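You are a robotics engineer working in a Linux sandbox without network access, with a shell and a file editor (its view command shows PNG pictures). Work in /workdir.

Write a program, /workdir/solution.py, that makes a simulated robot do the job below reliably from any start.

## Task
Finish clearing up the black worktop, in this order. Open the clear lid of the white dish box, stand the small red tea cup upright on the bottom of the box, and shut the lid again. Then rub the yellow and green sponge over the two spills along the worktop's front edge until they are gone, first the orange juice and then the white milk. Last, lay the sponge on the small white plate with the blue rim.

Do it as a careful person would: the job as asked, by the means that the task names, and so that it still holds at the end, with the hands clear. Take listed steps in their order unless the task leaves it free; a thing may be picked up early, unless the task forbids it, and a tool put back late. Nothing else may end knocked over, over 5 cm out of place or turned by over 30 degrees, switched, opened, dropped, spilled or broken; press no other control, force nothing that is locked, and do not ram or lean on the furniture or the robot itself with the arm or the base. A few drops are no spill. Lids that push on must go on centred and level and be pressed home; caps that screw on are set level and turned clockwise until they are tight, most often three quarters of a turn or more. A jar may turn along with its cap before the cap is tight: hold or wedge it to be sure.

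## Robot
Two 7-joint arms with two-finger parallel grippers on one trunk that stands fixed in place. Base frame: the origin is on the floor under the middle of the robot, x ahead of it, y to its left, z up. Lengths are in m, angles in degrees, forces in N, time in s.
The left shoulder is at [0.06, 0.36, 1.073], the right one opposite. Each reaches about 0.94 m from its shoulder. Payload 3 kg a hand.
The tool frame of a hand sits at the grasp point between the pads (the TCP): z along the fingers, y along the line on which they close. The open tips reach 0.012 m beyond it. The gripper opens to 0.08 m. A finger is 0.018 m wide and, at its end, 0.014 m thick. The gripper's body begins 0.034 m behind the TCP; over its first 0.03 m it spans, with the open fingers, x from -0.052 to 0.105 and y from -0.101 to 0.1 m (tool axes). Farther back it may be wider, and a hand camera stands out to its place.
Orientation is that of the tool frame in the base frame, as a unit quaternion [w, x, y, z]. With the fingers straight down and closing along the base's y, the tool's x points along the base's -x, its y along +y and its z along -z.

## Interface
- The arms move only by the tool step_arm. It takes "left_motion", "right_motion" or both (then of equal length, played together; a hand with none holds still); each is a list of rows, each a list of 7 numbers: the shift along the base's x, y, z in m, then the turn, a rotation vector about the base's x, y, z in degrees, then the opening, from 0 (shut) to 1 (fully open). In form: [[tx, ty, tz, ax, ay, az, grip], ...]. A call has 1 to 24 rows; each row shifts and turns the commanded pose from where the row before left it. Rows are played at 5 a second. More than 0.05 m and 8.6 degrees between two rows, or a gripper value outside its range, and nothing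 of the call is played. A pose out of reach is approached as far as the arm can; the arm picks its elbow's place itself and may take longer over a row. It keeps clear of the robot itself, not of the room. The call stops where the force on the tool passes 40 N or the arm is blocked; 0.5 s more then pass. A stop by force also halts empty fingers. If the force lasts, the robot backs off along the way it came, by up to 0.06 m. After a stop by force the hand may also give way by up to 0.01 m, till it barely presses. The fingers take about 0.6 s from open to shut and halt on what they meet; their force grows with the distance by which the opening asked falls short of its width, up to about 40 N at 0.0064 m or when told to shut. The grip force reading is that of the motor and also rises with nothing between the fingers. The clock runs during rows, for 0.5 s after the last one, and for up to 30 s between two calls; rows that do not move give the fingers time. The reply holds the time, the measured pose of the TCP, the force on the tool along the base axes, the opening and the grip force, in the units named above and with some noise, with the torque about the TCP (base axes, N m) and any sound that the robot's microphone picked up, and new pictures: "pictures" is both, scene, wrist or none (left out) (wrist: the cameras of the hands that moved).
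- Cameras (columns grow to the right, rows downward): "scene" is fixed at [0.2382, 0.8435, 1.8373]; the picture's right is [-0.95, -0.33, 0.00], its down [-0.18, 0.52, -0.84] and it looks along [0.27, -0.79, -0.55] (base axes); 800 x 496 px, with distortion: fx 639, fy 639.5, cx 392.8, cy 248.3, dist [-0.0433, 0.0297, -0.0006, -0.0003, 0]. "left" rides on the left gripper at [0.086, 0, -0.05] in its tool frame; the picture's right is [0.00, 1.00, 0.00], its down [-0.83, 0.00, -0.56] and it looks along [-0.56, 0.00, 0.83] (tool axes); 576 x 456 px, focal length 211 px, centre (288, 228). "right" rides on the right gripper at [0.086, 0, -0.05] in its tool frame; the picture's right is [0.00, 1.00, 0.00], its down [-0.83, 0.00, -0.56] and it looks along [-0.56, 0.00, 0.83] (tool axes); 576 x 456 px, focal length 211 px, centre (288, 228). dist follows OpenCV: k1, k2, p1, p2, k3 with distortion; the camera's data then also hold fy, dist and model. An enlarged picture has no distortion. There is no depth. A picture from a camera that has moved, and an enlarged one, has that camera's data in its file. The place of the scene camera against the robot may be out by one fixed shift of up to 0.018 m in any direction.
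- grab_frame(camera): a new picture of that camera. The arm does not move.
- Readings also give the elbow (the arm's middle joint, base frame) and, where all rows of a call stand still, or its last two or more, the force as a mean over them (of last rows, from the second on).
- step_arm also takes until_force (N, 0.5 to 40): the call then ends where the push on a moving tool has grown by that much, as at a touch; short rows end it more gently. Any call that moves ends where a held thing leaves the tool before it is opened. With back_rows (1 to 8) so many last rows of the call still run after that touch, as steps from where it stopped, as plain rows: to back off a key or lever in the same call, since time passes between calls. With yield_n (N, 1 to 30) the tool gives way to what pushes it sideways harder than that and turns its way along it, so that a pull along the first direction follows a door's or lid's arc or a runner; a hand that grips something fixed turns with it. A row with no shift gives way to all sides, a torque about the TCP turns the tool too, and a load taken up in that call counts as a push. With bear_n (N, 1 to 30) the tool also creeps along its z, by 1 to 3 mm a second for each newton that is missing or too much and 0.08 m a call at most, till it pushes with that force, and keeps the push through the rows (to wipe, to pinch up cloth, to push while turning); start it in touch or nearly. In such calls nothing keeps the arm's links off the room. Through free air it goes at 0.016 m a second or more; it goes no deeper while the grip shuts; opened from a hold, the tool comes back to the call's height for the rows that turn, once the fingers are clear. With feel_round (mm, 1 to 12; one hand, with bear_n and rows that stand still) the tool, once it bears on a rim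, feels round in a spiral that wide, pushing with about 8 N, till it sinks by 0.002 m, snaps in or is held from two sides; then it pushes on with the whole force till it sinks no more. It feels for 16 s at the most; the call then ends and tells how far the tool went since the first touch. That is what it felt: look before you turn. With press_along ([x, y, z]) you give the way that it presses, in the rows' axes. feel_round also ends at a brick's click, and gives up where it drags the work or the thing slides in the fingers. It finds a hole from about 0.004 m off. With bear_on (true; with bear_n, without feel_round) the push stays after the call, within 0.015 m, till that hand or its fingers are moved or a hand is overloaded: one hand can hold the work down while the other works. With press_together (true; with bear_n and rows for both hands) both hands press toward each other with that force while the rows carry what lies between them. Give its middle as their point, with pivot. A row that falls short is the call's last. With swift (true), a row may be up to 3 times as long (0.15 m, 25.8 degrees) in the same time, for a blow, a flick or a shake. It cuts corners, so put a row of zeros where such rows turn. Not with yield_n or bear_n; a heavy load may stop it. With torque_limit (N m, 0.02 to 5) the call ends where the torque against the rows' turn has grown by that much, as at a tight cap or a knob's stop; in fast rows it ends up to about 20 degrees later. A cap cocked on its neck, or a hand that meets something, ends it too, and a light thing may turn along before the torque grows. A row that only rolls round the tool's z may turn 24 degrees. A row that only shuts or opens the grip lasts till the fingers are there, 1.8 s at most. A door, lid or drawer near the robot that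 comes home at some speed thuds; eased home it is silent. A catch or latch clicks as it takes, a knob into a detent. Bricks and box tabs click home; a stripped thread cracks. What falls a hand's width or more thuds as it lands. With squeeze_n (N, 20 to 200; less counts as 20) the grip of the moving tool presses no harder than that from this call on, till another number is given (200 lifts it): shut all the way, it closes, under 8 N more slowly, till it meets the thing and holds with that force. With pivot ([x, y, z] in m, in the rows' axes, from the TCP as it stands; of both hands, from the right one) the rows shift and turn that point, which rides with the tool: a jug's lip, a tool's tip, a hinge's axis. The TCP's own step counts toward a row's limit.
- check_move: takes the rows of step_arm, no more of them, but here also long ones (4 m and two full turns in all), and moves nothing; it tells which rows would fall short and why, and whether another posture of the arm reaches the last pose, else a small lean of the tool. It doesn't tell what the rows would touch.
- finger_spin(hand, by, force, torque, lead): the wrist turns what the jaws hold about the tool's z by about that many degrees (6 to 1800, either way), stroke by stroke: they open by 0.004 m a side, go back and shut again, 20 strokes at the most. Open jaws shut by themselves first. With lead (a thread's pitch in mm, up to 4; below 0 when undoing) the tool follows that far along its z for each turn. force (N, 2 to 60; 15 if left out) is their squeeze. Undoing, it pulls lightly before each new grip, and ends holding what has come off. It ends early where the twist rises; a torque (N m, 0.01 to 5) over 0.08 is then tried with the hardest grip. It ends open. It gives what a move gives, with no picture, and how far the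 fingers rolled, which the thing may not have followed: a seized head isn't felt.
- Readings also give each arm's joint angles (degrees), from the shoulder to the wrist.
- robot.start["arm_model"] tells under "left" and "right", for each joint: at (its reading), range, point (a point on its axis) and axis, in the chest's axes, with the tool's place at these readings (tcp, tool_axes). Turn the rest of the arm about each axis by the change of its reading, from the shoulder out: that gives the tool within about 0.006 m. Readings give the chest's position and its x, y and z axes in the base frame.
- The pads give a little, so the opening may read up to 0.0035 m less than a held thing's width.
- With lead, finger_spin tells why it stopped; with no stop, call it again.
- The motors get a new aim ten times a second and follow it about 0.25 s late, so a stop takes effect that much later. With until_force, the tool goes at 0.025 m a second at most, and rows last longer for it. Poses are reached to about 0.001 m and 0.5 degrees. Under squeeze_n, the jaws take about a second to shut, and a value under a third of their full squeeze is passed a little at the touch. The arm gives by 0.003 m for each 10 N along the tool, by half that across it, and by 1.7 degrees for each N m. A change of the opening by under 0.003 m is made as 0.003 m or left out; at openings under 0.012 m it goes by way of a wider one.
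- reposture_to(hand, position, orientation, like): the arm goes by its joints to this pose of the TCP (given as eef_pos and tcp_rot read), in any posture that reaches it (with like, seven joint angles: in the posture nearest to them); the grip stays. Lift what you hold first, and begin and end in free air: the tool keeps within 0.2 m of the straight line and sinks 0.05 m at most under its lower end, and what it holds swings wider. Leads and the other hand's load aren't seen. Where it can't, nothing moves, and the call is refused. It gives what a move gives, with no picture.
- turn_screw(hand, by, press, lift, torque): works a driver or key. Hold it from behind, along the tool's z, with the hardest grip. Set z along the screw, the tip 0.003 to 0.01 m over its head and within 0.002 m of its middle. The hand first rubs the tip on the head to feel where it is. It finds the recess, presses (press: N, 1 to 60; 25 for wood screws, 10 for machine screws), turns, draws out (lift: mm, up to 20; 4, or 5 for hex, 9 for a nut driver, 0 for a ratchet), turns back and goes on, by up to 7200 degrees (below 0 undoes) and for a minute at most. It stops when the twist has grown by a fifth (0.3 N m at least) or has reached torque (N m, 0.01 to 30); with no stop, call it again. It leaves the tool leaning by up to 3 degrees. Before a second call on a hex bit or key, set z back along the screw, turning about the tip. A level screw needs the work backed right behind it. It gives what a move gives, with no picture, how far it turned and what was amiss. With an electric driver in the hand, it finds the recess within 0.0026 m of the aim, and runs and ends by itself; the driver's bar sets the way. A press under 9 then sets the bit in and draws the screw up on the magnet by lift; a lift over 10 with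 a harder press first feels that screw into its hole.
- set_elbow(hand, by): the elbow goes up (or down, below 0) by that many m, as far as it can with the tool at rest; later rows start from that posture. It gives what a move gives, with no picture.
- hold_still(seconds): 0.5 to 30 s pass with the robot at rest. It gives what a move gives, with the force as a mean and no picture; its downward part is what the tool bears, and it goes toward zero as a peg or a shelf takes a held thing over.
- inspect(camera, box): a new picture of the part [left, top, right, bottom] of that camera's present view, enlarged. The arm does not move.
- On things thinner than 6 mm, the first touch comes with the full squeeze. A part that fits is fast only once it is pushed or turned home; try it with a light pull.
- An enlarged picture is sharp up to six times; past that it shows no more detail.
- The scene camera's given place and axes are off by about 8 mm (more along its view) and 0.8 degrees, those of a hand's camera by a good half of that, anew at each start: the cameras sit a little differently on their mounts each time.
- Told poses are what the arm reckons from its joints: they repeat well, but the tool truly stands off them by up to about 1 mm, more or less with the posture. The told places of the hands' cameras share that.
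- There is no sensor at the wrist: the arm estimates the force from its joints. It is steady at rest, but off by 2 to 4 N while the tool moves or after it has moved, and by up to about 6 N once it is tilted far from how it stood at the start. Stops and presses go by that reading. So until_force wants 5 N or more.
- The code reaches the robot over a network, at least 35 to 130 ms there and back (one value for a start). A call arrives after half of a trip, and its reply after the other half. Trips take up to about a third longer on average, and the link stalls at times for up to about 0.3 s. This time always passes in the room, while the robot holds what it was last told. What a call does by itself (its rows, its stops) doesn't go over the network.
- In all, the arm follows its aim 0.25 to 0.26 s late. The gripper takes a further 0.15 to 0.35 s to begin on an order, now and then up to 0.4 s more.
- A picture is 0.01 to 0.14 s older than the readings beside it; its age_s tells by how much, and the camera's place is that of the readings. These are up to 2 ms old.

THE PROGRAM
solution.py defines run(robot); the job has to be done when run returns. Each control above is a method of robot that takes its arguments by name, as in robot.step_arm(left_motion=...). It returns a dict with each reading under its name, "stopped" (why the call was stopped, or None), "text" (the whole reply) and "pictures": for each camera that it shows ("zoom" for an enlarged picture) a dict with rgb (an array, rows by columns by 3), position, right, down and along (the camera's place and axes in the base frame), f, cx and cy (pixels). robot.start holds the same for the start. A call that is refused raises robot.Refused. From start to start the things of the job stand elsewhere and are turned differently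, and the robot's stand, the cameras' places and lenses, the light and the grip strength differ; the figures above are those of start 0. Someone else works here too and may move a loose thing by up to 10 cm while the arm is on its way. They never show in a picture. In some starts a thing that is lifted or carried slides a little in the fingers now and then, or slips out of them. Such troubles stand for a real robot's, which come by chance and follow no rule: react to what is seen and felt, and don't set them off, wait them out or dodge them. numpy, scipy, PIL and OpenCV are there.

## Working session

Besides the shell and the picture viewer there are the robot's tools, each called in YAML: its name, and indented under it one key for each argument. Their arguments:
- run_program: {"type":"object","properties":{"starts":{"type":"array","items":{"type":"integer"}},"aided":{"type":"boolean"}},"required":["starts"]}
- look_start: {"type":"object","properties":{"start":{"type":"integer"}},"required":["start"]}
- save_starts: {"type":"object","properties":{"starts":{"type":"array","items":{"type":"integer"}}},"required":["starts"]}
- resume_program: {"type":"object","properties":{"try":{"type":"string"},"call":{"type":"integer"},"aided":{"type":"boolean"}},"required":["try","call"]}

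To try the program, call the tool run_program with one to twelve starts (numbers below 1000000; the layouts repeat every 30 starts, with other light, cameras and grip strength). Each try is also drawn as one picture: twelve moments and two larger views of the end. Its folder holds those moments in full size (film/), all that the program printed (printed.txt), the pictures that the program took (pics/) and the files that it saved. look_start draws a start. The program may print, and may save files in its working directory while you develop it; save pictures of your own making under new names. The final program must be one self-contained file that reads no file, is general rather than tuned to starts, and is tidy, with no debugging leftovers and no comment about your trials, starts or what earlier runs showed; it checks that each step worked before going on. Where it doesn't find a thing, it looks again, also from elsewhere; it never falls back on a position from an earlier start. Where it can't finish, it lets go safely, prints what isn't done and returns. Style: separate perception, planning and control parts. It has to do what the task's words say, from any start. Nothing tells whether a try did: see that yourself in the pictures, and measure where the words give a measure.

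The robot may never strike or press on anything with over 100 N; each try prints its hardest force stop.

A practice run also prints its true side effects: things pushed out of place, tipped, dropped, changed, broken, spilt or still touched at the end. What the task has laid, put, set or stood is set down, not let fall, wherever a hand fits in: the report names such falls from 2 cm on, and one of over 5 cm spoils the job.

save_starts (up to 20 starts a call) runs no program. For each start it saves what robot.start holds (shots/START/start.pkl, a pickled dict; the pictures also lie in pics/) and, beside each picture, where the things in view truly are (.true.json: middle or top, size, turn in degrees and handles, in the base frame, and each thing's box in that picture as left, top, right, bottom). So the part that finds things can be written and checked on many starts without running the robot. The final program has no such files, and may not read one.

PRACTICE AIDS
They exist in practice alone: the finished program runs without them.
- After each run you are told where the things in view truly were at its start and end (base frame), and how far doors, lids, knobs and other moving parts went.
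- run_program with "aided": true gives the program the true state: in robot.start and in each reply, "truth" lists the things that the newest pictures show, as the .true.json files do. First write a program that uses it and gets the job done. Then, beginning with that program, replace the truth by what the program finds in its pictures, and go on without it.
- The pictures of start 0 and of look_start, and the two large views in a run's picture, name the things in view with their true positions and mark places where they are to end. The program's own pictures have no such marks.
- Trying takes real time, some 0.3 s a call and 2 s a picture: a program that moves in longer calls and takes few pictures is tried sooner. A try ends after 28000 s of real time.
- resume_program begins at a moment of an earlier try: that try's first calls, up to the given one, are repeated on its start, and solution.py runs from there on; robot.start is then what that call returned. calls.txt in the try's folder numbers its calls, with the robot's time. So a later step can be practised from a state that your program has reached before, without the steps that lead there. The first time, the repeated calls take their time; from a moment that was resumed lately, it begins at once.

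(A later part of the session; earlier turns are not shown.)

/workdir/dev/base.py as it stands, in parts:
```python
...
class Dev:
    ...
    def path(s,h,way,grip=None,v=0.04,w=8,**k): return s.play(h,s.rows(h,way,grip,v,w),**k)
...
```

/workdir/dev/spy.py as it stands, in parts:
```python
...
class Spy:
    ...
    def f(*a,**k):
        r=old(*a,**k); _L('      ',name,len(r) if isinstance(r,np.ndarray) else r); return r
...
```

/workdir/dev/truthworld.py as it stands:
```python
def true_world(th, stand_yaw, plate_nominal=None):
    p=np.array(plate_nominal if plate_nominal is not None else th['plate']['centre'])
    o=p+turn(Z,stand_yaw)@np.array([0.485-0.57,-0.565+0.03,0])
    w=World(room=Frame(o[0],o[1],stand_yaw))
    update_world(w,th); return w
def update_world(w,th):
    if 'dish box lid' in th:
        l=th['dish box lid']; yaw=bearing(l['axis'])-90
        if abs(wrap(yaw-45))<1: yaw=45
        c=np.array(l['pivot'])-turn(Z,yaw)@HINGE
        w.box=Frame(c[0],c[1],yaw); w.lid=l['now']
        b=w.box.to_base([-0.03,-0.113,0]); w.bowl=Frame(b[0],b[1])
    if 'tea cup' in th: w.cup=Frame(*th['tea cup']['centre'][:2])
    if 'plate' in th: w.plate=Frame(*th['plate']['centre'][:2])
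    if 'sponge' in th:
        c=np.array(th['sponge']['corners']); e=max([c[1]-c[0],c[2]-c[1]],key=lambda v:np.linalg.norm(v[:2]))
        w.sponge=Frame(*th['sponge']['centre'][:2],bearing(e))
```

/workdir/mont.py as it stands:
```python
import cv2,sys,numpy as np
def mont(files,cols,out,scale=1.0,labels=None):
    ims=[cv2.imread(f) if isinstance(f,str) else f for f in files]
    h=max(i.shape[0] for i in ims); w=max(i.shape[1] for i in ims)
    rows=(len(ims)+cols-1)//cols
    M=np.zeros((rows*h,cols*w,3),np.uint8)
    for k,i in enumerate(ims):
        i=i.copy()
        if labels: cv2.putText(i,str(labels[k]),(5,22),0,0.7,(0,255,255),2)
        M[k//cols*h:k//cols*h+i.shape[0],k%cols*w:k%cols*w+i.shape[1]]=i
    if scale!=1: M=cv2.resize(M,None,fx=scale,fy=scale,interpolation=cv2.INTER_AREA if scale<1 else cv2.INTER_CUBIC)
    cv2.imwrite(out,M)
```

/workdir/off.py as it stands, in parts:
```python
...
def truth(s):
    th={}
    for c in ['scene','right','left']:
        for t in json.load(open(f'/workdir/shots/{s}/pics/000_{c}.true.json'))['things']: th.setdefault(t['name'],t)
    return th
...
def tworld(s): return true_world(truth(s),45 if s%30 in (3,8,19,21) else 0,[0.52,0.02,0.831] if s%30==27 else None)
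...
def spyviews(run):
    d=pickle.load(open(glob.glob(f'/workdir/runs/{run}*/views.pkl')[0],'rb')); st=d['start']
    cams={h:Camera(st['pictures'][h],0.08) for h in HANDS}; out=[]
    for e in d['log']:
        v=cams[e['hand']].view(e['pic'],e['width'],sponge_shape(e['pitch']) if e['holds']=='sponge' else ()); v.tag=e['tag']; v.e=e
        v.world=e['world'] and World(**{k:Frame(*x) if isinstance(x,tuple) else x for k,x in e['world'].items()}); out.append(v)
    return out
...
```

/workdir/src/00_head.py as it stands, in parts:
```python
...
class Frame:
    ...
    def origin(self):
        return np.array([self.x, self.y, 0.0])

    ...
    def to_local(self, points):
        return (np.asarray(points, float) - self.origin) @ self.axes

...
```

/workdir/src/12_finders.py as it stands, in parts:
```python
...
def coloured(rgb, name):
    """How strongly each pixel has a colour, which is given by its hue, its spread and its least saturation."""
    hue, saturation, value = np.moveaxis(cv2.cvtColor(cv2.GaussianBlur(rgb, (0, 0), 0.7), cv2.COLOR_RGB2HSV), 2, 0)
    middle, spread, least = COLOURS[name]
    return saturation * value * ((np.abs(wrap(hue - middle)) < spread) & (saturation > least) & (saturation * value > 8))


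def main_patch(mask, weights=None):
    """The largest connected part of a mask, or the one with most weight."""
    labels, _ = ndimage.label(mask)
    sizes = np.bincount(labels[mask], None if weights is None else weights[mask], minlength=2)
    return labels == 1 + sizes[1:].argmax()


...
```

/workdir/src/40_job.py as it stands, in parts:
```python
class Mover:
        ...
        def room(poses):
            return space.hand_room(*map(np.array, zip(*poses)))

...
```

run_program:
  starts: [120,121,122,123,124,125,126,127,128,133,134,135]

```text
start 120: the program ran to its end; ended at 284 s after 149 calls; force stops 0; side effects: none; picture: runs/027_start120/film.png
truly, at the start (base frame, m): dish box lid middle [0.787, -0.335, 1.081], turned to -0.0 degrees (shut 0.0, open 80.0); tea cup middle [0.557, -0.305, 0.842], turned 177.0 degrees; dish box top [0.79, -0.335, 0.825], turned -90.0 degrees; sponge middle [0.816, 0.001, 0.836]; plate middle [0.57, -0.03, 0.831], turned -90.0 degrees; cooker hood fan switch middle [0.602, 0.145, 1.559], slid to -0.0 (shut 0.0, open 0.014); cooker hood light switch middle [0.602, 0.185, 1.559], slid to -0.0 (shut 0.0, open 0.014)
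truly, at the end (base frame, m): dish box lid middle [0.788, -0.335, 1.081], turned to -0.0 degrees (shut 0.0, open 80.0); tea cup middle [0.807, -0.288, 0.847], turned 102.0 degrees; dish box top [0.791, -0.335, 0.825], turned -90.0 degrees; sponge middle [0.571, -0.028, 0.844]; plate middle [0.57, -0.03, 0.831], turned -90.0 degrees
truly, parts that move: dish box lid turns from 0 (shut) to 80 (open) degrees: -0 at the start, -0 to 76.2 on the way, -0 at the end; cooker hood fan switch slides from 0 (shut) to 14 (open) mm: -0 at the start, -0 to -0 on the way, -0 at the end; cooker hood light switch slides from 0 (shut) to 14 (open) mm: -0 at the start, -0 to -0 on the way, -0 at the end; dish cupboard door turns from 0 (shut) to 88 (open) degrees: 0 at the start, 0 to 0 on the way, 0 at the end; bowl cupboard door turns from 0 (shut) to 92 (open) degrees: 0 at the start, 0 to 0 on the way, 0 at the end; gas hob right knob turns from 0 (shut) to 160 (open) degrees: 0 at the start, 0 to 0 on the way, 0 at the end
done, cpu 32

start 121: the program ran to its end; ended at 262 s after 139 calls; force stops 0; side effects: none; picture: runs/027_start121/film.png
truly, at the start (base frame, m): dish box lid middle [0.687, -0.285, 1.081], turned to -0.0 degrees (shut 0.0, open 80.0); tea cup middle [0.418, -0.244, 0.842], turned -9.0 degrees; dish box top [0.69, -0.285, 0.825], turned -90.0 degrees; sponge middle [0.687, 0.009, 0.836]; plate middle [0.47, 0.02, 0.831], turned -90.0 degrees; cooker hood fan switch middle [0.502, 0.195, 1.559], slid to -0.0 (shut 0.0, open 0.014); cooker hood light switch middle [0.502, 0.235, 1.559], slid to -0.0 (shut 0.0, open 0.014)
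truly, at the end (base frame, m): dish box lid middle [0.692, -0.285, 1.081], turned to -0.0 degrees (shut 0.0, open 80.0); tea cup middle [0.717, -0.244, 0.847], turned -41.0 degrees; dish box top [0.695, -0.285, 0.825], turned -90.0 degrees; sponge middle [0.471, 0.02, 0.844]; plate middle [0.47, 0.02, 0.831], turned -90.0 degrees
truly, parts that move: dish box lid turns from 0 (shut) to 80 (open) degrees: -0 at the start, -0 to 76.2 on the way, -0 at the end; cooker hood fan switch slides from 0 (shut) to 14 (open) mm: -0 at the start, -0 to -0 on the way, -0 at the end; cooker hood light switch slides from 0 (shut) to 14 (open) mm: -0 at the start, -0 to -0 on the way, -0 at the end; dish cupboard door turns from 0 (shut) to 88 (open) degrees: 0 at the start, 0 to 0 on the way, 0 at the end; bowl cupboard door turns from 0 (shut) to 92 (open) degrees: 0 at the start, 0 to 0 on the way, 0 at the end; gas hob right knob turns from 0 (shut) to 160 (open) degrees: 0 at the start, 0 to 0 on the way, 0 at the end
done, cpu 30

start 122: the program ran to its end; ended at 299 s after 155 calls; force stops 0; side effects: none; picture: runs/027_start122/film.png
truly, at the start (base frame, m): dish box lid middle [0.687, -0.335, 1.081], turned to -0.0 degrees (shut 0.0, open 80.0); tea cup middle [0.462, -0.306, 0.842], turned 2.0 degrees; dish box top [0.69, -0.335, 0.825], turned -90.0 degrees; sponge middle [0.661, -0.051, 0.836]; plate middle [0.47, -0.03, 0.831], turned -90.0 degrees; cooker hood fan switch middle [0.502, 0.145, 1.559], slid to -0.0 (shut 0.0, open 0.014); cooker hood light switch middle [0.502, 0.185, 1.559], slid to -0.0 (shut 0.0, open 0.014)
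truly, at the end (base frame, m): dish box lid middle [0.687, -0.335, 1.081], turned to -0.0 degrees (shut 0.0, open 80.0); tea cup middle [0.704, -0.297, 0.847], turned -73.0 degrees; dish box top [0.69, -0.335, 0.825], turned -90.0 degrees; sponge middle [0.468, -0.031, 0.844]; plate middle [0.47, -0.03, 0.831], turned -90.0 degrees
truly, parts that move: dish box lid turns from 0 (shut) to 80 (open) degrees: -0 at the start, -0 to 75.8 on the way, -0 at the end; cooker hood fan switch slides from 0 (shut) to 14 (open) mm: -0 at the start, -0 to -0 on the way, -0 at the end; cooker hood light switch slides from 0 (shut) to 14 (open) mm: -0 at the start, -0 to -0 on the way, -0 at the end; dish cupboard door turns from 0 (shut) to 88 (open) degrees: 0 at the start, 0 to 0 on the way, 0 at the end; bowl cupboard door turns from 0 (shut) to 92 (open) degrees: 0 at the start, 0 to 0 on the way, 0 at the end; gas hob right knob turns from 0 (shut) to 160 (open) degrees: 0 at the start, 0 to 0 on the way, 0 at the end; gas hob left knob turns from 0 (shut) to 160 (open) degrees: 0 at the start, 0 to 0 on the way, 0 at the end
done, cpu 31

start 123: the program ran to its end; ended at 267 s after 146 calls; force stops 0; side effects: none; picture: runs/027_start123/film.png
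truly, at the start (base frame, m): dish box lid middle [0.758, 0.355, 1.081], turned to -0.0 degrees (shut 0.0, open 80.0); tea cup middle [0.561, 0.198, 0.842], turned -138.0 degrees; dish box top [0.76, 0.357, 0.825], turned -45.0 degrees; sponge middle [0.546, 0.579, 0.836]; plate middle [0.389, 0.417, 0.831], turned -45.0 degrees
truly, at the end (base frame, m): dish box lid middle [0.76, 0.357, 1.081], turned to -0.0 degrees (shut 0.0, open 80.0); tea cup middle [0.746, 0.404, 0.847], turned 162.0 degrees; dish box top [0.762, 0.36, 0.825], turned -45.0 degrees; sponge middle [0.389, 0.42, 0.843]; plate middle [0.389, 0.417, 0.831], turned -45.0 degrees; sink tap spout middle [0.557, -0.869, 1.097], turned to 0.0 degrees (shut -5.0, open 90.0)
truly, parts that move: dish box lid turns from 0 (shut) to 80 (open) degrees: -0 at the start, -0 to 76.4 on the way, -0 at the end; dish cupboard door turns from 0 (shut) to 88 (open) degrees: 0 at the start, 0 to 0 on the way, 0 at the end; bowl cupboard door turns from 0 (shut) to 92 (open) degrees: 0 at the start, 0 to 0 on the way, 0 at the end; gas hob right knob turns from 0 (shut) to 160 (open) degrees: 0 at the start, 0 to 0 on the way, 0 at the end; sink tap spout turns from -5 (shut) to 90 (open) degrees: 0 at the start, 0 to 0 on the way, 0 at the end
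done, cpu 28

start 124: the program ran to its end; ended at 277 s after 146 calls; force stops 0; side effects: none; picture: runs/027_start124/film.png
truly, at the start (base frame, m): dish box lid middle [0.687, -0.285, 1.081], turned to -0.0 degrees (shut 0.0, open 80.0); tea cup middle [0.449, -0.24, 0.842], turned -90.0 degrees; dish box top [0.69, -0.285, 0.825], turned -90.0 degrees; sponge middle [0.748, 0.027, 0.836]; plate middle [0.47, 0.02, 0.831], turned -90.0 degrees; cooker hood fan switch middle [0.502, 0.195, 1.559], slid to -0.0 (shut 0.0, open 0.014); cooker hood light switch middle [0.502, 0.235, 1.559], slid to -0.0 (shut 0.0, open 0.014)
truly, at the end (base frame, m): dish box lid middle [0.688, -0.285, 1.081], turned to -0.0 degrees (shut 0.0, open 80.0); tea cup middle [0.709, -0.24, 0.847], turned -165.0 degrees; dish box top [0.691, -0.285, 0.825], turned -90.0 degrees; sponge middle [0.471, 0.021, 0.844]; plate middle [0.47, 0.02, 0.831], turned -90.0 degrees
truly, parts that move: dish box lid turns from 0 (shut) to 80 (open) degrees: -0 at the start, -0 to 76.2 on the way, -0 at the end; cooker hood fan switch slides from 0 (shut) to 14 (open) mm: -0 at the start, -0 to -0 on the way, -0 at the end; cooker hood light switch slides from 0 (shut) to 14 (open) mm: -0 at the start, -0 to -0 on the way, -0 at the end; cooker hood grease filter turns from 0 (shut) to 80 (open) degrees: 0 at the start, 0 to 0 on the way, 0 at the end; dish cupboard door turns from 0 (shut) to 88 (open) degrees: 0 at the start, 0 to 0 on the way, 0 at the end; bowl cupboard door turns from 0 (shut) to 92 (open) degrees: 0 at the start, 0 to 0 on the way, 0 at the end; gas hob right knob turns from 0 (shut) to 160 (open) degrees: 0 at the start, 0 to 0 on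 the way, 0 at the end
done, cpu 32

start 125: the program ran to its end; ended at 290 s after 154 calls; force stops 0; side effects: none; picture: runs/027_start125/film.png
truly, at the start (base frame, m): dish box lid middle [0.737, -0.335, 1.081], turned to -0.0 degrees (shut 0.0, open 80.0); tea cup middle [0.526, -0.296, 0.842], turned -89.0 degrees; dish box top [0.74, -0.335, 0.825], turned -90.0 degrees; sponge middle [0.712, -0.017, 0.836]; plate middle [0.52, -0.03, 0.831], turned -90.0 degrees
truly, at the end (base frame, m): dish box lid middle [0.742, -0.335, 1.081], turned to -0.0 degrees (shut 0.0, open 80.0); tea cup middle [0.766, -0.293, 0.847], turned -164.0 degrees; dish box top [0.745, -0.335, 0.825], turned -90.0 degrees; sponge middle [0.521, -0.031, 0.844]; plate middle [0.52, -0.03, 0.831], turned -90.0 degrees
truly, parts that move: dish box lid turns from 0 (shut) to 80 (open) degrees: -0 at the start, -0 to 76.1 on the way, -0 at the end; dish cupboard door turns from 0 (shut) to 88 (open) degrees: 0 at the start, 0 to 0 on the way, 0 at the end; bowl cupboard door turns from 0 (shut) to 92 (open) degrees: 0 at the start, 0 to 0 on the way, 0 at the end; gas hob right knob turns from 0 (shut) to 160 (open) degrees: 0 at the start, 0 to 0 on the way, 0 at the end; gas hob left knob turns from 0 (shut) to 160 (open) degrees: 0 at the start, 0 to 0 on the way, 0 at the end
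done, cpu 35

start 126: the program ran to its end; ended at 298 s after 153 calls; force stops 0; side effects: none; picture: runs/027_start126/film.png
truly, at the start (base frame, m): dish box lid middle [0.687, -0.285, 1.081], turned to -0.0 degrees (shut 0.0, open 80.0); tea cup middle [0.449, -0.24, 0.842], turned -90.0 degrees; dish box top [0.69, -0.285, 0.825], turned -90.0 degrees; sponge middle [0.592, 0.043, 0.836]; plate middle [0.47, 0.02, 0.831], turned -90.0 degrees
truly, at the end (base frame, m): dish box lid middle [0.69, -0.285, 1.081], turned to -0.0 degrees (shut 0.0, open 80.0); tea cup middle [0.715, -0.249, 0.847], turned -165.0 degrees; dish box top [0.693, -0.285, 0.825], turned -90.0 degrees; sponge middle [0.471, 0.019, 0.844]; plate middle [0.47, 0.02, 0.831], turned -90.0 degrees
truly, parts that move: dish box lid turns from 0 (shut) to 80 (open) degrees: -0 at the start, -0 to 76.2 on the way, -0 at the end; dish cupboard door turns from 0 (shut) to 88 (open) degrees: 0 at the start, 0 to 0 on the way, 0 at the end; bowl cupboard door turns from 0 (shut) to 92 (open) degrees: 0 at the start, 0 to 0 on the way, 0 at the end; gas hob right knob turns from 0 (shut) to 160 (open) degrees: 0 at the start, 0 to 0 on the way, 0 at the end; gas hob left knob turns from 0 (shut) to 160 (open) degrees: 0 at the start, 0 to 0 on the way, 0 at the end
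done, cpu 33

start 127: the program ran to its end; ended at 273 s after 148 calls; force stops 0; side effects: none; picture: runs/027_start127/film.png
truly, at the start (base frame, m): dish box lid middle [0.687, -0.335, 1.081], turned to -0.0 degrees (shut 0.0, open 80.0); tea cup middle [0.449, -0.29, 0.842], turned -90.0 degrees; dish box top [0.69, -0.335, 0.825], turned -90.0 degrees; sponge middle [0.648, -0.001, 0.836]; plate middle [0.47, -0.03, 0.831], turned -90.0 degrees
truly, at the end (base frame, m): dish box lid middle [0.689, -0.335, 1.081], turned to -0.0 degrees (shut 0.0, open 80.0); tea cup middle [0.708, -0.293, 0.847], turned -136.0 degrees; dish box top [0.691, -0.335, 0.825], turned -90.0 degrees; sponge middle [0.47, -0.031, 0.844]; plate middle [0.47, -0.03, 0.831], turned -90.0 degrees
truly, parts that move: dish box lid turns from 0 (shut) to 80 (open) degrees: -0 at the start, -0 to 76.1 on the way, -0 at the end; dish cupboard door turns from 0 (shut) to 88 (open) degrees: 0 at the start, 0 to 0 on the way, 0 at the end; bowl cupboard door turns from 0 (shut) to 92 (open) degrees: 0 at the start, 0 to 0 on the way, 0 at the end; gas hob right knob turns from 0 (shut) to 160 (open) degrees: 0 at the start, 0 to 0 on the way, 0 at the end
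done, cpu 29

start 128: the program ran to its end; ended at 264 s after 143 calls; force stops 0; side effects: none; picture: runs/027_start128/film.png
truly, at the start (base frame, m): dish box lid middle [0.758, 0.355, 1.081], turned to -0.0 degrees (shut 0.0, open 80.0); tea cup middle [0.56, 0.243, 0.842], turned 127.0 degrees; dish box top [0.76, 0.357, 0.825], turned -45.0 degrees; sponge middle [0.483, 0.548, 0.836]; plate middle [0.389, 0.417, 0.831], turned -45.0 degrees
truly, at the end (base frame, m): dish box lid middle [0.764, 0.361, 1.086], turned to 1.7 degrees (shut 0.0, open 80.0); tea cup middle [0.753, 0.403, 0.847], turned 67.0 degrees; dish box top [0.764, 0.361, 0.825], turned -45.0 degrees; sponge middle [0.39, 0.418, 0.843]; plate middle [0.389, 0.417, 0.831], turned -45.0 degrees; sink tap spout middle [0.556, -0.869, 1.097], turned to 0.0 degrees (shut -5.0, open 90.0)
truly, parts that move: dish box lid turns from 0 (shut) to 80 (open) degrees: -0 at the start, -0 to 76.2 on the way, 1.7 at the end; dish cupboard door turns from 0 (shut) to 88 (open) degrees: 0 at the start, 0 to 0 on the way, 0 at the end; bowl cupboard door turns from 0 (shut) to 92 (open) degrees: 0 at the start, 0 to 0 on the way, 0 at the end; gas hob right knob turns from 0 (shut) to 160 (open) degrees: 0 at the start, 0 to 0 on the way, 0 at the end; sink tap spout turns from -5 (shut) to 90 (open) degrees: 0 at the start, 0 to 0 on the way, 0 at the end
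143.5 STOP step_arm stopped in row 2 (left hand): the held thing left the tool; the commanded pose is now the measured one
done, cpu 29

start 133: the program ran to its end; ended at 277 s after 147 calls; force stops 0; side effects: none; picture: runs/027_start133/film.png
truly, at the start (base frame, m): dish box lid middle [0.637, -0.285, 1.081], turned to -0.0 degrees (shut 0.0, open 80.0); tea cup middle [0.414, -0.251, 0.842], turned 98.0 degrees; dish box top [0.64, -0.285, 0.825], turned -90.0 degrees; sponge middle [0.599, 0.04, 0.836]; plate middle [0.42, 0.02, 0.831], turned -90.0 degrees; cooker hood fan switch middle [0.452, 0.195, 1.559], slid to -0.0 (shut 0.0, open 0.014); cooker hood light switch middle [0.452, 0.235, 1.559], slid to -0.0 (shut 0.0, open 0.014)
truly, at the end (base frame, m): dish box lid middle [0.641, -0.285, 1.081], turned to -0.0 degrees (shut 0.0, open 80.0); tea cup middle [0.666, -0.246, 0.847], turned 38.0 degrees; dish box top [0.644, -0.285, 0.825], turned -90.0 degrees; sponge middle [0.42, 0.021, 0.844]; plate middle [0.42, 0.02, 0.831], turned -90.0 degrees
truly, parts that move: dish box lid turns from 0 (shut) to 80 (open) degrees: -0 at the start, -0 to 76.2 on the way, -0 at the end; cooker hood fan switch slides from 0 (shut) to 14 (open) mm: -0 at the start, -0 to -0 on the way, -0 at the end; cooker hood light switch slides from 0 (shut) to 14 (open) mm: -0 at the start, -0 to -0 on the way, -0 at the end; cooker hood grease filter turns from 0 (shut) to 80 (open) degrees: 0 at the start, 0 to 0 on the way, 0 at the end; dish cupboard door turns from 0 (shut) to 88 (open) degrees: 0 at the start, 0 to 0 on the way, 0 at the end; bowl cupboard door turns from 0 (shut) to 92 (open) degrees: 0 at the start, 0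 to 0 on the way, 0 at the end; gas hob right knob turns from 0 (shut) to 160 (open) degrees: 0 at the start, 0 to 0 on the way, 0 at the end
done, cpu 28

start 134: the program ran to its end; ended at 277 s after 147 calls; force stops 0; side effects: none; picture: runs/027_start134/film.png
truly, at the start (base frame, m): dish box lid middle [0.687, -0.285, 1.081], turned to -0.0 degrees (shut 0.0, open 80.0); tea cup middle [0.449, -0.24, 0.842], turned -90.0 degrees; dish box top [0.69, -0.285, 0.825], turned -90.0 degrees; sponge middle [0.759, 0.04, 0.836]; plate middle [0.47, 0.02, 0.831], turned -90.0 degrees
truly, at the end (base frame, m): dish box lid middle [0.689, -0.285, 1.081], turned to -0.0 degrees (shut 0.0, open 80.0); tea cup middle [0.709, -0.248, 0.847], turned -165.0 degrees; dish box top [0.691, -0.285, 0.825], turned -90.0 degrees; sponge middle [0.469, 0.02, 0.844]; plate middle [0.47, 0.02, 0.831], turned -90.0 degrees
truly, parts that move: dish box lid turns from 0 (shut) to 80 (open) degrees: -0 at the start, -0 to 76.3 on the way, -0 at the end; dish cupboard door turns from 0 (shut) to 88 (open) degrees: 0 at the start, 0 to 0 on the way, 0 at the end; bowl cupboard door turns from 0 (shut) to 92 (open) degrees: 0 at the start, 0 to 0 on the way, 0 at the end; gas hob right knob turns from 0 (shut) to 160 (open) degrees: 0 at the start, 0 to 0 on the way, 0 at the end
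done, cpu 30

start 135: the program ran to its end; ended at 298 s after 153 calls; force stops 0; side effects: none; picture: runs/027_start135/film.png
truly, at the start (base frame, m): dish box lid middle [0.737, -0.285, 1.081], turned to -0.0 degrees (shut 0.0, open 80.0); tea cup middle [0.524, -0.248, 0.842], turned -148.0 degrees; dish box top [0.74, -0.285, 0.825], turned -90.0 degrees; sponge middle [0.827, 0.013, 0.836]; plate middle [0.52, 0.02, 0.831], turned -90.0 degrees; cooker hood fan switch middle [0.552, 0.195, 1.559], slid to -0.0 (shut 0.0, open 0.014); cooker hood light switch middle [0.552, 0.235, 1.559], slid to -0.0 (shut 0.0, open 0.014)
truly, at the end (base frame, m): dish box lid middle [0.742, -0.285, 1.081], turned to -0.0 degrees (shut 0.0, open 80.0); tea cup middle [0.768, -0.245, 0.847], turned 137.0 degrees; dish box top [0.744, -0.285, 0.825], turned -90.0 degrees; sponge middle [0.52, 0.02, 0.844]; plate middle [0.52, 0.02, 0.831], turned -90.0 degrees
truly, parts that move: dish box lid turns from 0 (shut) to 80 (open) degrees: -0 at the start, -0 to 76.1 on the way, -0 at the end; cooker hood fan switch slides from 0 (shut) to 14 (open) mm: -0 at the start, -0 to -0 on the way, -0 at the end; cooker hood light switch slides from 0 (shut) to 14 (open) mm: -0 at the start, -0 to -0 on the way, -0 at the end; dish cupboard door turns from 0 (shut) to 88 (open) degrees: 0 at the start, 0 to 0 on the way, 0 at the end; bowl cupboard door turns from 0 (shut) to 92 (open) degrees: 0 at the start, 0 to 0 on the way, 0 at the end; gas hob right knob turns from 0 (shut) to 160 (open) degrees: 0 at the start, 0 to 0 on the way, 0 at the end; cooker hood grease filter turns from 0 (shut) to 80 (open) degrees: 0 at the start, 0 to 0 on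 the way, 0 at the end
done, cpu 33
```

```bash
cd /workdir; for s in 128 123 133 120; do echo == $s;  awk '/STEP shut the lid/,/STEP find the spills/' runs/027_start$s/log.txt | grep -A9 'swing_lid' | cut -c1-215 | tail -8; grep find_lid runs/027_start$s/log.txt | tr -d '\n'; echo; done
```

```text
== 128
60 101.2 step_arm left {} [0.8539, 0.4482, 1.3114] F [-2.6, 0.4, -0.5] w 0.0 24.4 q [36.9, 37.8, -60.0, 67.7, -1.8, 43.7, 42.3]  {}
61 106.6 step_arm left {} [0.6955, 0.2949, 1.2082] F [-1.7, 1.3, 0.7] w 0.0 23.9 q [99.6, 30.1, -97.8, 114.8, -20.5, 35.6, 68.0]  {}
62 110.6 step_arm left {} [0.6352, 0.2368, 1.0555] F [-3.8, 0.3, 0.9] w 0.0 24.2 q [104.9, 39.5, -90.8, 131.5, -17.9, 25.3, 82.0]  {}
63 112.2 step_arm left {} [0.6315, 0.2333, 1.0337] F [-2.3, 2.4, 0.4] w 0.0 24.1 q [103.5, 40.2, -88.2, 132.5, -17.1, 23.6, 83.4]  {}
64 113.9 step_arm left {'until_force': 6} [0.6318, 0.2326, 1.0274] F [-1.4, 1.2, 0.0] w 0.0 24.2 q [102.8, 40.7, -87.3, 132.7, -16.9, 23.0, 83.8] stopped in row 6 (left hand): the force on the tool changed by as muc
65 114.7 step_arm left {} [0.6313, 0.2349, 1.038] F [-2.6, 1.2, -3.7] w 0.0 24.2 q [103.9, 40.3, -88.8, 132.4, -17.2, 24.1, 82.8]  {}
66 115.9 step_arm left {} [0.5977, 0.2014, 1.0741] F [-1.3, 1.5, -0.6] w 0.0 24.1 q [117.2, 39.9, -97.4, 133.7, -15.8, 31.2, 81.8]  {}
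67 117.5 step_arm left {} [0.5977, 0.2012, 1.0742] F [-0.9, 1.3, -0.3] w 0.0795 0.0 q [117.2, 40.0, -97.4, 133.7, -15.8, 31.3, 81.8]  {}
       find_lid 0.9737517133185065       find_lid 0.6892508622799243       find_lid 77.85636541888935       find_lid 77.69012257692538       find_lid 2.262336043545125       find_lid 2.4305135394061974       find_lid 2.518217774527936
== 123
59 100.0 step_arm left {} [0.8507, 0.4475, 1.3107] F [5.8, -0.6, -3.2] w 0.0 0.1 q [38.2, 38.5, -61.9, 67.8, -1.2, 44.8, 43.2]  {}
60 105.3 step_arm left {} [0.6929, 0.2896, 1.192] F [5.0, -0.6, -1.8] w 0.0 0.2 q [98.9, 32.4, -96.5, 116.1, -18.7, 34.9, 68.9]  {}
61 108.7 step_arm left {} [0.6458, 0.2426, 1.0574] F [6.0, -0.2, -1.7] w 0.0 0.2 q [101.9, 40.7, -89.2, 129.5, -15.0, 26.0, 79.7]  {}
62 110.3 step_arm left {} [0.641, 0.2379, 1.0335] F [6.4, -0.7, -2.2] w 0.0 0.0 q [100.9, 42.4, -86.6, 130.8, -14.3, 24.0, 81.6]  {}
63 112.3 step_arm left {'until_force': 6} [0.6415, 0.2379, 1.0274] F [6.0, -0.5, -1.5] w 0.0 0.1 q [100.2, 42.8, -85.8, 130.9, -14.1, 23.4, 81.9] stopped in row 6 (left hand): the force on the tool changed by as muc
64 113.1 step_arm left {} [0.6415, 0.2379, 1.0371] F [4.5, -0.3, -3.4] w 0.0 0.1 q [101.2, 41.7, -87.0, 130.7, -14.1, 24.3, 81.0]  {}
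65 114.2 step_arm left {} [0.6081, 0.2042, 1.0733] F [5.8, -0.7, -3.2] w 0.0 0.0 q [113.8, 41.3, -95.3, 131.9, -13.1, 31.6, 80.3]  {}
66 116.0 step_arm left {} [0.6081, 0.204, 1.0743] F [5.0, 0.0, -2.6] w 0.08 0.2 q [113.8, 41.3, -95.3, 131.8, -13.0, 31.7, 80.3]  {}
       find_lid 0.7997887346893962       find_lid 0.611967337675135       find_lid 77.63708544620928       find_lid 77.53194133418472       find_lid 0.8454260277284291       find_lid 0.6359453332724413       find_lid 0.7580135134626518
== 133
58 96.6 step_arm right {} [0.7676, -0.2851, 1.3113] F [-2.6, 1.4, -0.5] w 0.0 30.5 q [50.5, 4.5, -45.8, 102.6, -7.2, 19.4, 12.4]  {}
59 102.0 step_arm right {} [0.5462, -0.2852, 1.1931] F [1.1, 0.7, 0.4] w 0.0 30.2 q [36.8, -34.0, -25.2, 145.1, -60.1, 31.0, 61.5]  {}
60 105.3 step_arm right {} [0.4773, -0.2849, 1.0579] F [-0.8, 1.0, -0.3] w 0.0 30.3 q [28.2, -33.5, -20.4, 161.4, -75.1, 25.1, 83.1]  {}
61 106.9 step_arm right {} [0.4723, -0.2849, 1.0341] F [0.1, 3.3, 1.2] w 0.0 30.8 q [26.9, -30.8, -19.9, 162.2, -78.5, 23.4, 88.2]  {}
62 108.8 step_arm right {'until_force': 6} [0.4719, -0.2851, 1.0284] F [0.5, 3.2, 2.2] w 0.0 30.3 q [26.4, -29.8, -19.7, 162.3, -80.2, 22.7, 89.9] stopped in row 6 (right hand): the force on the tool changed by as m
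63 109.6 step_arm right {} [0.4713, -0.2848, 1.0369] F [-0.2, 2.6, -0.8] w 0.0 30.6 q [27.2, -31.5, -20.0, 162.4, -75.9, 24.1, 86.3]  {}
64 110.8 step_arm right {} [0.4323, -0.2754, 1.0821] F [0.7, 2.2, -1.6] w 0.0 30.2 q [31.3, -46.8, -16.5, 166.8, -61.8, 35.7, 75.0]  {}
65 112.3 step_arm right {} [0.4325, -0.2755, 1.0822] F [0.5, 2.2, -1.5] w 0.0801 0.1 q [31.3, -46.8, -16.6, 166.7, -61.8, 35.6, 75.0]  {}
       find_lid 1.164823808704976       find_lid 0.5220206542208935       find_lid 76.55096595252976       find_lid 76.46555363213544       find_lid 0.9433032484596756       find_lid 0.4882641961129814       find_lid 0.7689095652784915
== 120
59 99.1 step_arm right {} [0.9114, -0.3341, 1.31] F [-0.3, -0.1, 2.2] w 0.0 17.4 q [1.7, 33.7, 0.2, 59.0, -1.3, 31.7, 1.2]  {}
60 104.5 step_arm right {} [0.6919, -0.3358, 1.1808] F [0.6, -0.2, 2.9] w 0.0 17.5 q [1.7, -4.6, 4.6, 128.6, 37.2, 3.1, -38.2]  {}
61 107.8 step_arm right {} [0.6334, -0.3355, 1.0578] F [-0.7, -0.5, 3.4] w 0.0 17.2 q [13.3, -1.5, -3.6, 130.4, 113.1, 2.5, -115.1]  {}
62 109.4 step_arm right {} [0.6275, -0.3363, 1.0341] F [0.3, -0.7, 2.0] w 0.0 17.3 q [12.5, -0.2, -4.0, 131.1, 119.7, 5.0, -123.5]  {}
63 111.3 step_arm right {'until_force': 6} [0.6274, -0.3359, 1.0276] F [0.1, -1.1, 7.4] w 0.0 17.0 q [12.3, 0.6, -4.1, 130.8, 122.8, 5.6, -126.8]  {}
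64 112.1 step_arm right {} [0.6275, -0.3354, 1.0375] F [-0.2, 0.0, 0.6] w 0.0 17.3 q [12.5, -0.6, -3.8, 131.3, 118.1, 4.8, -121.7]  {}
65 113.4 step_arm right {} [0.5818, -0.3481, 1.0741] F [0.4, -0.9, 1.6] w 0.0 16.9 q [14.1, -12.5, -4.6, 141.6, 102.2, 3.0, -106.1]  {}
66 115.0 step_arm right {} [0.5818, -0.3481, 1.0744] F [0.1, -0.9, 1.6] w 0.08 0.0 q [14.1, -12.5, -4.6, 141.5, 102.3, 3.0, -106.1]  {}
       find_lid 1.4216196223296993       find_lid 0.8681023945123937       find_lid 76.28168485091035       find_lid 76.16662723486789       find_lid 0.949276284109796       find_lid 0.8318941638225587       find_lid 0.7809310872219609
```

```bash
cd /workdir && for d in runs/027_*; do echo $d $(grep -h "find_rest" $d/log.txt | awk '{print $2}' | tr '\n' ' ') '|' $(grep "until_force': 5" $d/log.txt | sed 's/.*} \[[^,]*, [^,]*, \([^]]*\)\].* w \([0-9.]*\) .*/\1:\2/' | tr '\n' ' '); done
```

```text
runs/027_start120 1742 0 1976 0 | 0.8559:0.0552 0.8403:0.0388 0.8402:0.0388 0.8458:0.0388
runs/027_start121 1661 0 1963 0 | 0.8556:0.0543 0.8392:0.037 0.8401:0.037 0.8447:0.037
runs/027_start122 1663 0 1969 0 | 0.8551:0.0547 0.8405:0.0382 0.8388:0.0382 0.8449:0.0382
runs/027_start123 1675 0 1995 0 | 0.8554:0.053 0.8395:0.0378 0.8396:0.0378 0.8453:0.0378
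runs/027_start124 1696 0 1965 0 | 0.8554:0.0548 0.8403:0.0372 0.8388:0.0376 0.8458:0.0372
runs/027_start125 1665 0 1994 0 | 0.8555:0.0545 0.8405:0.0372 0.8389:0.0372 0.845:0.0372
runs/027_start126 1661 0 1965 0 | 0.8566:0.0564 0.8414:0.0384 0.8413:0.0384 0.8466:0.0384
runs/027_start127 1669 0 2011 0 | 0.8553:0.0522 0.8401:0.037 0.8394:0.037 0.8456:0.037
runs/027_start128 1598 0 2014 0 | 0.8559:0.054 0.8407:0.037 0.8394:0.037 0.8457:0.037
runs/027_start133 1677 0 1981 0 | 0.8594:0.0516 0.839:0.0378 0.8387:0.0378 0.8446:0.0378
runs/027_start134 1622 0 1958 0 | 0.8556:0.0553 0.8389:0.0378 0.8393:0.0378 0.8445:0.0378
runs/027_start135 1678 0 2009 0 | 0.8552:0.0532 0.8404:0.0372 0.8393:0.0373 0.8456:0.0372
```

```bash
cd /workdir && cat > t16.py <<'E'
from off import *
import os
for r in sorted(glob.glob('runs/02[5-7]_*')):
    if not os.path.exists(r+'/views.pkl'): continue
    V=spyviews(os.path.basename(r)); out=[]; cup=[]
    for v in V:
        if v.e['holds']=='sponge':
            m=coloured(v.rgb,'yellow')>0; m[:200]=0
            if m.sum()<50: out.append('?'); continue
            p=np.argwhere(main_patch(m)); out.append(f'{p[:,0].min()}/{p[:,1].mean():.0f}')
        if v.e['holds']=='cup' or v.tag=='confirm<take_cup':
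            m=coloured(v.rgb,'red')>0
            if m.sum()<50: continue
            p=np.argwhere(main_patch(m)); cup.append(f'{p[:,0].min()}-{p[:,0].max()}')
    print(os.path.basename(r)[4:],' '.join(cup[-2:]),'|',' '.join(out))
E
python3 t16.py
```

```text
start37 199-395 258-393 | 223/286 223/286 223/285 223/285 223/287 223/286 222/286 222/287 219/286 223/285
start40 235-375 247-373 | 213/279 213/279 213/278 213/279 213/281 214/280 215/281 214/280 212/282 215/280
start41 175-361 241-361 | 202/285 202/285 202/285 202/285 201/288 201/287 202/287 202/287 201/285 203/285
start42 250-378 254-376 | 226/287 226/287 226/287 226/287 226/291 225/290 227/290 226/290 224/289 228/288
start43  | 
start44 222-374 254-374 | 218/287 218/287 218/287 218/287 219/290 218/290 219/290 219/290 216/289 220/288
start45 176-378 241-376 | 203/278 203/277 203/277 203/277 201/280 204/279 203/279 204/280 202/279 205/278
start46 230-389 257-388 | 219/285 219/285 220/285 221/285 222/287 221/287 220/286 222/286 218/287 221/285
start48 214-376 246-375 | 211/289 211/289 212/288 213/289 212/291 212/291 213/291 213/291 211/290 215/290
start49 255-391 257-389 | 222/286 222/286 222/286 222/286 223/289 222/288 224/289 223/289 221/288 225/286
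start103 182-391 248-387 | 201/289 201/290 205/290 204/293 202/294 202/288 204/289 204/292 205/295 206/294 206/295 207/295 206/294 211/292
start110 192-392 251-391 | 212/293 212/294 213/295 212/293 213/296 211/296 211/297 213/296 212/295 215/294
start111 220-386 249-385 | 206/281 207/280 207/281 208/280 207/283 207/283 208/284 209/283 209/283 209/283 210/283 210/284 210/284 210/284 210/283 211/283 211/284 211/283
start112 251-380 251-375 | 221/268 219/283 222/284 220/284 224/284 220/284 223/287 220/287 223/287 223/287 222/285 226/284
start113 240-371 249-374 | 202/278 202/278 202/278 202/278 202/281 202/280 203/280 203/281 200/280 204/279
start114 235-394 251-400 | 207/305 207/306 208/305 208/305 207/308 207/308 208/308 209/308 208/307 212/306
start116  | 
start117 241-369 247-367 | 208/277 208/278 209/278 209/278 209/281 210/281 210/280 210/281 207/280 211/278
start118 248-379 251-377 | 220/257 220/276 221/275 221/276 221/279 221/278 222/279 222/279 220/278 223/277
start119 248-384 251-383 | 211/294 211/294 212/294 212/295 212/297 212/297 213/297 212/297 211/295 214/294
start120 237-369 239-368 | 201/300 201/300 201/300 202/301 200/304 200/303 200/303 200/302 200/301 203/299
start121 236-392 260-392 | 220/254 221/282 221/282 221/282 222/285 222/284 222/284 222/284 219/283 223/282
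start122 200-386 251-383 | 203/283 203/283 203/283 204/283 203/286 201/287 204/286 204/287 202/285 206/283
start123 186-378 248-384 | 209/285 208/285 209/287 209/286 210/288 209/287 209/288 209/287 209/285 212/284
start124 242-380 244-379 | 200/311 200/311 200/310 201/311 200/313 200/312 201/312 201/312 200/312 202/311
start125 185-379 250-376 | 216/293 216/293 216/292 216/293 217/296 216/295 218/294 218/294 216/293 218/291
start126 241-369 241-365 | 200/275 200/274 200/275 200/275 200/277 200/277 200/277 200/277 200/276 200/277 200/275
start127 239-378 241-378 | 200/286 200/286 200/285 200/287 200/289 200/287 200/289 200/287 200/288 200/286
start128 165-396 255-403 | 209/288 209/288 208/288 209/288 209/290 209/290 210/290 211/290 208/290 213/287
start133 182-386 250-387 | 206/273 204/274 207/273 206/272 206/272 207/273 208/276 208/273 206/276 209/273
start134 221-402 262-401 | 220/280 220/280 221/280 221/280 221/283 221/284 222/284 222/284 219/283 223/282
start135 181-385 246-383 | 200/292 200/290 200/291 200/290 200/295 200/293 200/294 200/294 200/296 200/291
```

```bash
cd /workdir && python3 - <<'E'
from off import *
ims=[]
for n in (25,9):
    a=cv2.imread(f'shots/{n}/pics/000_scene.png'); b=cv2.imread(f'shots/{n}/pics/000_right.png')
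    b=cv2.resize(b,None,fx=496/456,fy=496/456); ims.append(np.concatenate([a,b],1))
    th=truth(n); T=tworld(n); print(n,T.room)
    for k in ('box','cup','sponge','plate'): f=getattr(T,k); print('  ',k,f and (T.room.to_local(f.origin)[:2],round(f.yaw,1)))
    print('  ',th['dish box lid']); print('  ',th['dish box'])
cv2.imwrite('v/a.png',np.concatenate(ims,0))
for n in range(30):
    T=tworld(n); print(n,T.room.to_local(T.box.origin)[:2],round(T.box.yaw-T.room.yaw,1),T.sponge and T.room.to_local(T.sponge.origin)[:2],T.cup and T.room.to_local(T.cup.origin)[:2],end=' | ' if n%2==0 else '\n')
E
```

```text
25 Frame(x=np.float64(0.43500000000000005), y=np.float64(-0.5149999999999999), yaw=0)
   box (array([0.434, 0.257]), -1.1)
   cup (array([0.064, 0.275]), 0.0)
   sponge (array([0.214, 0.554]), 90.0)
   plate (array([0.085, 0.535]), 0.0)
   {'name': 'dish box lid', 'centre': [0.866, -0.258, 1.081], 'handles': [[0.704, -0.256, 1.009]], 'moves': 'turns', 'axis': [0.02, 1.0, 0.0], 'pivot': [1.019, -0.261, 0.989], 'now': -0.0, 'shut_open': [0.0, 80.0], 'box': [394, 167, 587, 344]}Traceback (most recent call last):
  File "<stdin>", line 8, in <module>
KeyError: 'dish box'
```

```bash
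cd /workdir && python3 - <<'E'
from off import *
ims=[]
for n in (25,9):
    a=cv2.imread(f'shots/{n}/pics/000_scene.png'); b=cv2.imread(f'shots/{n}/pics/000_right.png')
    b=cv2.resize(b,(626,496)); ims.append(np.concatenate([a,b],1))
    th=truth(n); T=tworld(n); print(n,T.room,list(th)); print('  ',th['dish box lid'])
cv2.imwrite('v/a.png',np.concatenate(ims,0))
for n in range(30):
    T=tworld(n); print(n,T.room.origin[:2],T.room.to_local(T.box.origin)[:2],round(T.box.yaw-T.room.yaw,1),T.sponge and (T.room.to_local(T.sponge.origin)[:2],round(T.sponge.yaw-T.room.yaw)),T.cup and T.room.to_local(T.cup.origin)[:2])
E
```

```text
25 Frame(x=np.float64(0.43500000000000005), y=np.float64(-0.5149999999999999), yaw=0) ['dish box lid', 'tea cup', 'sponge', 'plate', 'cooker hood fan switch', 'cooker hood light switch']
   {'name': 'dish box lid', 'centre': [0.866, -0.258, 1.081], 'handles': [[0.704, -0.256, 1.009]], 'moves': 'turns', 'axis': [0.02, 1.0, 0.0], 'pivot': [1.019, -0.261, 0.989], 'now': -0.0, 'shut_open': [0.0, 80.0], 'box': [394, 167, 587, 344]}
9 Frame(x=np.float64(0.385), y=np.float64(-0.5149999999999999), yaw=0) ['dish box lid', 'tea cup', 'dish box', 'sponge', 'plate']
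   {'name': 'dish box lid', 'centre': [0.731, -0.285, 1.081], 'handles': [[0.893, -0.294, 1.009]], 'moves': 'turns', 'axis': [-0.05, -1.0, 0.0], 'pivot': [0.578, -0.278, 0.989], 'now': -0.0, 'shut_open': [0.0, 80.0], 'box': [403, 213, 637, 416]}
0 [ 0.485 -0.565] [0.305 0.23 ] 0.0 (array([0.331, 0.566]), -179) [0.072 0.26 ]
1 [ 0.385 -0.515] [0.305 0.23 ] 0.0 (array([0.302, 0.524]), -93) [0.033 0.271]
2 [ 0.385 -0.565] [0.305 0.23 ] 0.0 (array([0.276, 0.514]), 174) [0.077 0.259]
3 [ 0.707 -0.021] [0.305 0.23 ] 0 (array([0.311, 0.538]), -108) [0.051 0.258]
4 [ 0.385 -0.515] [0.305 0.23 ] 0.0 (array([0.363, 0.542]), 153) [0.064 0.275]
5 [ 0.435 -0.565] [0.305 0.23 ] 0.0 (array([0.277, 0.548]), -117) [0.091 0.269]
6 [ 0.385 -0.515] [0.305 0.23 ] 0.0 (array([0.207, 0.558]), 90) [0.064 0.275]
7 [ 0.385 -0.565] [0.305 0.23 ] 0.0 (array([0.263, 0.564]), -155) [0.064 0.275]
8 [ 0.707 -0.021] [0.305 0.23 ] 0 (array([0.244, 0.561]), -217) [0.083 0.291]
9 [ 0.385 -0.515] [0.343 0.23 ] -182.9 (array([0.255, 0.56 ]), -179) [0.077 0.268]
10 [ 0.485 -0.565] [0.305 0.23 ] 0.0 (array([0.282, 0.532]), 135) [0.03  0.285]
11 [ 0.485 -0.515] [0.305 0.23 ] 0.0 (array([0.284, 0.556]), 111) [0.096 0.266]
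12 [ 0.435 -0.515] [0.305 0.23 ] 0.0 (array([0.391, 0.53 ]), -146) [0.064 0.275]
13 [ 0.335 -0.515] [0.305 0.23 ] 0.0 (array([0.264, 0.555]), -169) [0.079 0.264]
14 [ 0.385 -0.515] [0.305 0.23 ] 0.0 (array([0.374, 0.555]), -179) [0.064 0.275]
15 [ 0.435 -0.515] [0.305 0.23 ] 0.0 (array([0.392, 0.528]), -156) [0.089 0.267]
16 [ 0.385 -0.515] [0.305 0.23 ] 0.0 (array([0.298, 0.529]), -159) [0.036 0.271]
17 [ 0.485 -0.565] [0.305 0.23 ] 0.0 (array([0.38 , 0.539]), -108) [0.064 0.275]
18 [ 0.385 -0.515] [0.305 0.23 ] 0.0 (array([0.27 , 0.544]), -174) [0.042 0.282]
19 [ 0.707 -0.021] [0.305 0.23 ] 0 (array([0.233, 0.556]), -113) [0.045 0.282]
20 [ 0.435 -0.515] [0.305 0.23 ] 0.0 (array([0.24 , 0.568]), -168) [0.04  0.038]
21 [ 0.707 -0.021] [0.305 0.23 ] 0 (array([0.281, 0.536]), -205) [0.036 0.044]
22 [ 0.335 -0.515] [0.305 0.23 ] 0.0 (array([0.331, 0.559]), 135) [0.064 0.052]
23 [ 0.435 -0.565] [0.305 0.23 ] 0.0 (array([0.362, 0.533]), 139) [0.083 0.287]
24 [ 0.435 -0.515] [0.305 0.23 ] 0.0 (array([0.312, 0.558]), -109) [0.033 0.268]
25 [ 0.435 -0.515] [0.434 0.257] -1.1 (array([0.214, 0.554]), 90) [0.064 0.275]
26 [ 0.385 -0.515] [0.305 0.23 ] 0.0 (array([0.39 , 0.563]), -175) [0.064 0.275]
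27 [ 0.435 -0.515] [0.305 0.23 ] 0.0 (array([0.328, 0.557]), 100) [0.08  0.274]
28 [ 0.435 -0.515] [0.305 0.23 ] 0.0 (array([0.356, 0.551]), 93) [0.044 0.056]
29 [ 0.435 -0.515] [0.305 0.23 ] 0.0 (array([0.301, 0.545]), -120) [0.064 0.275]
```

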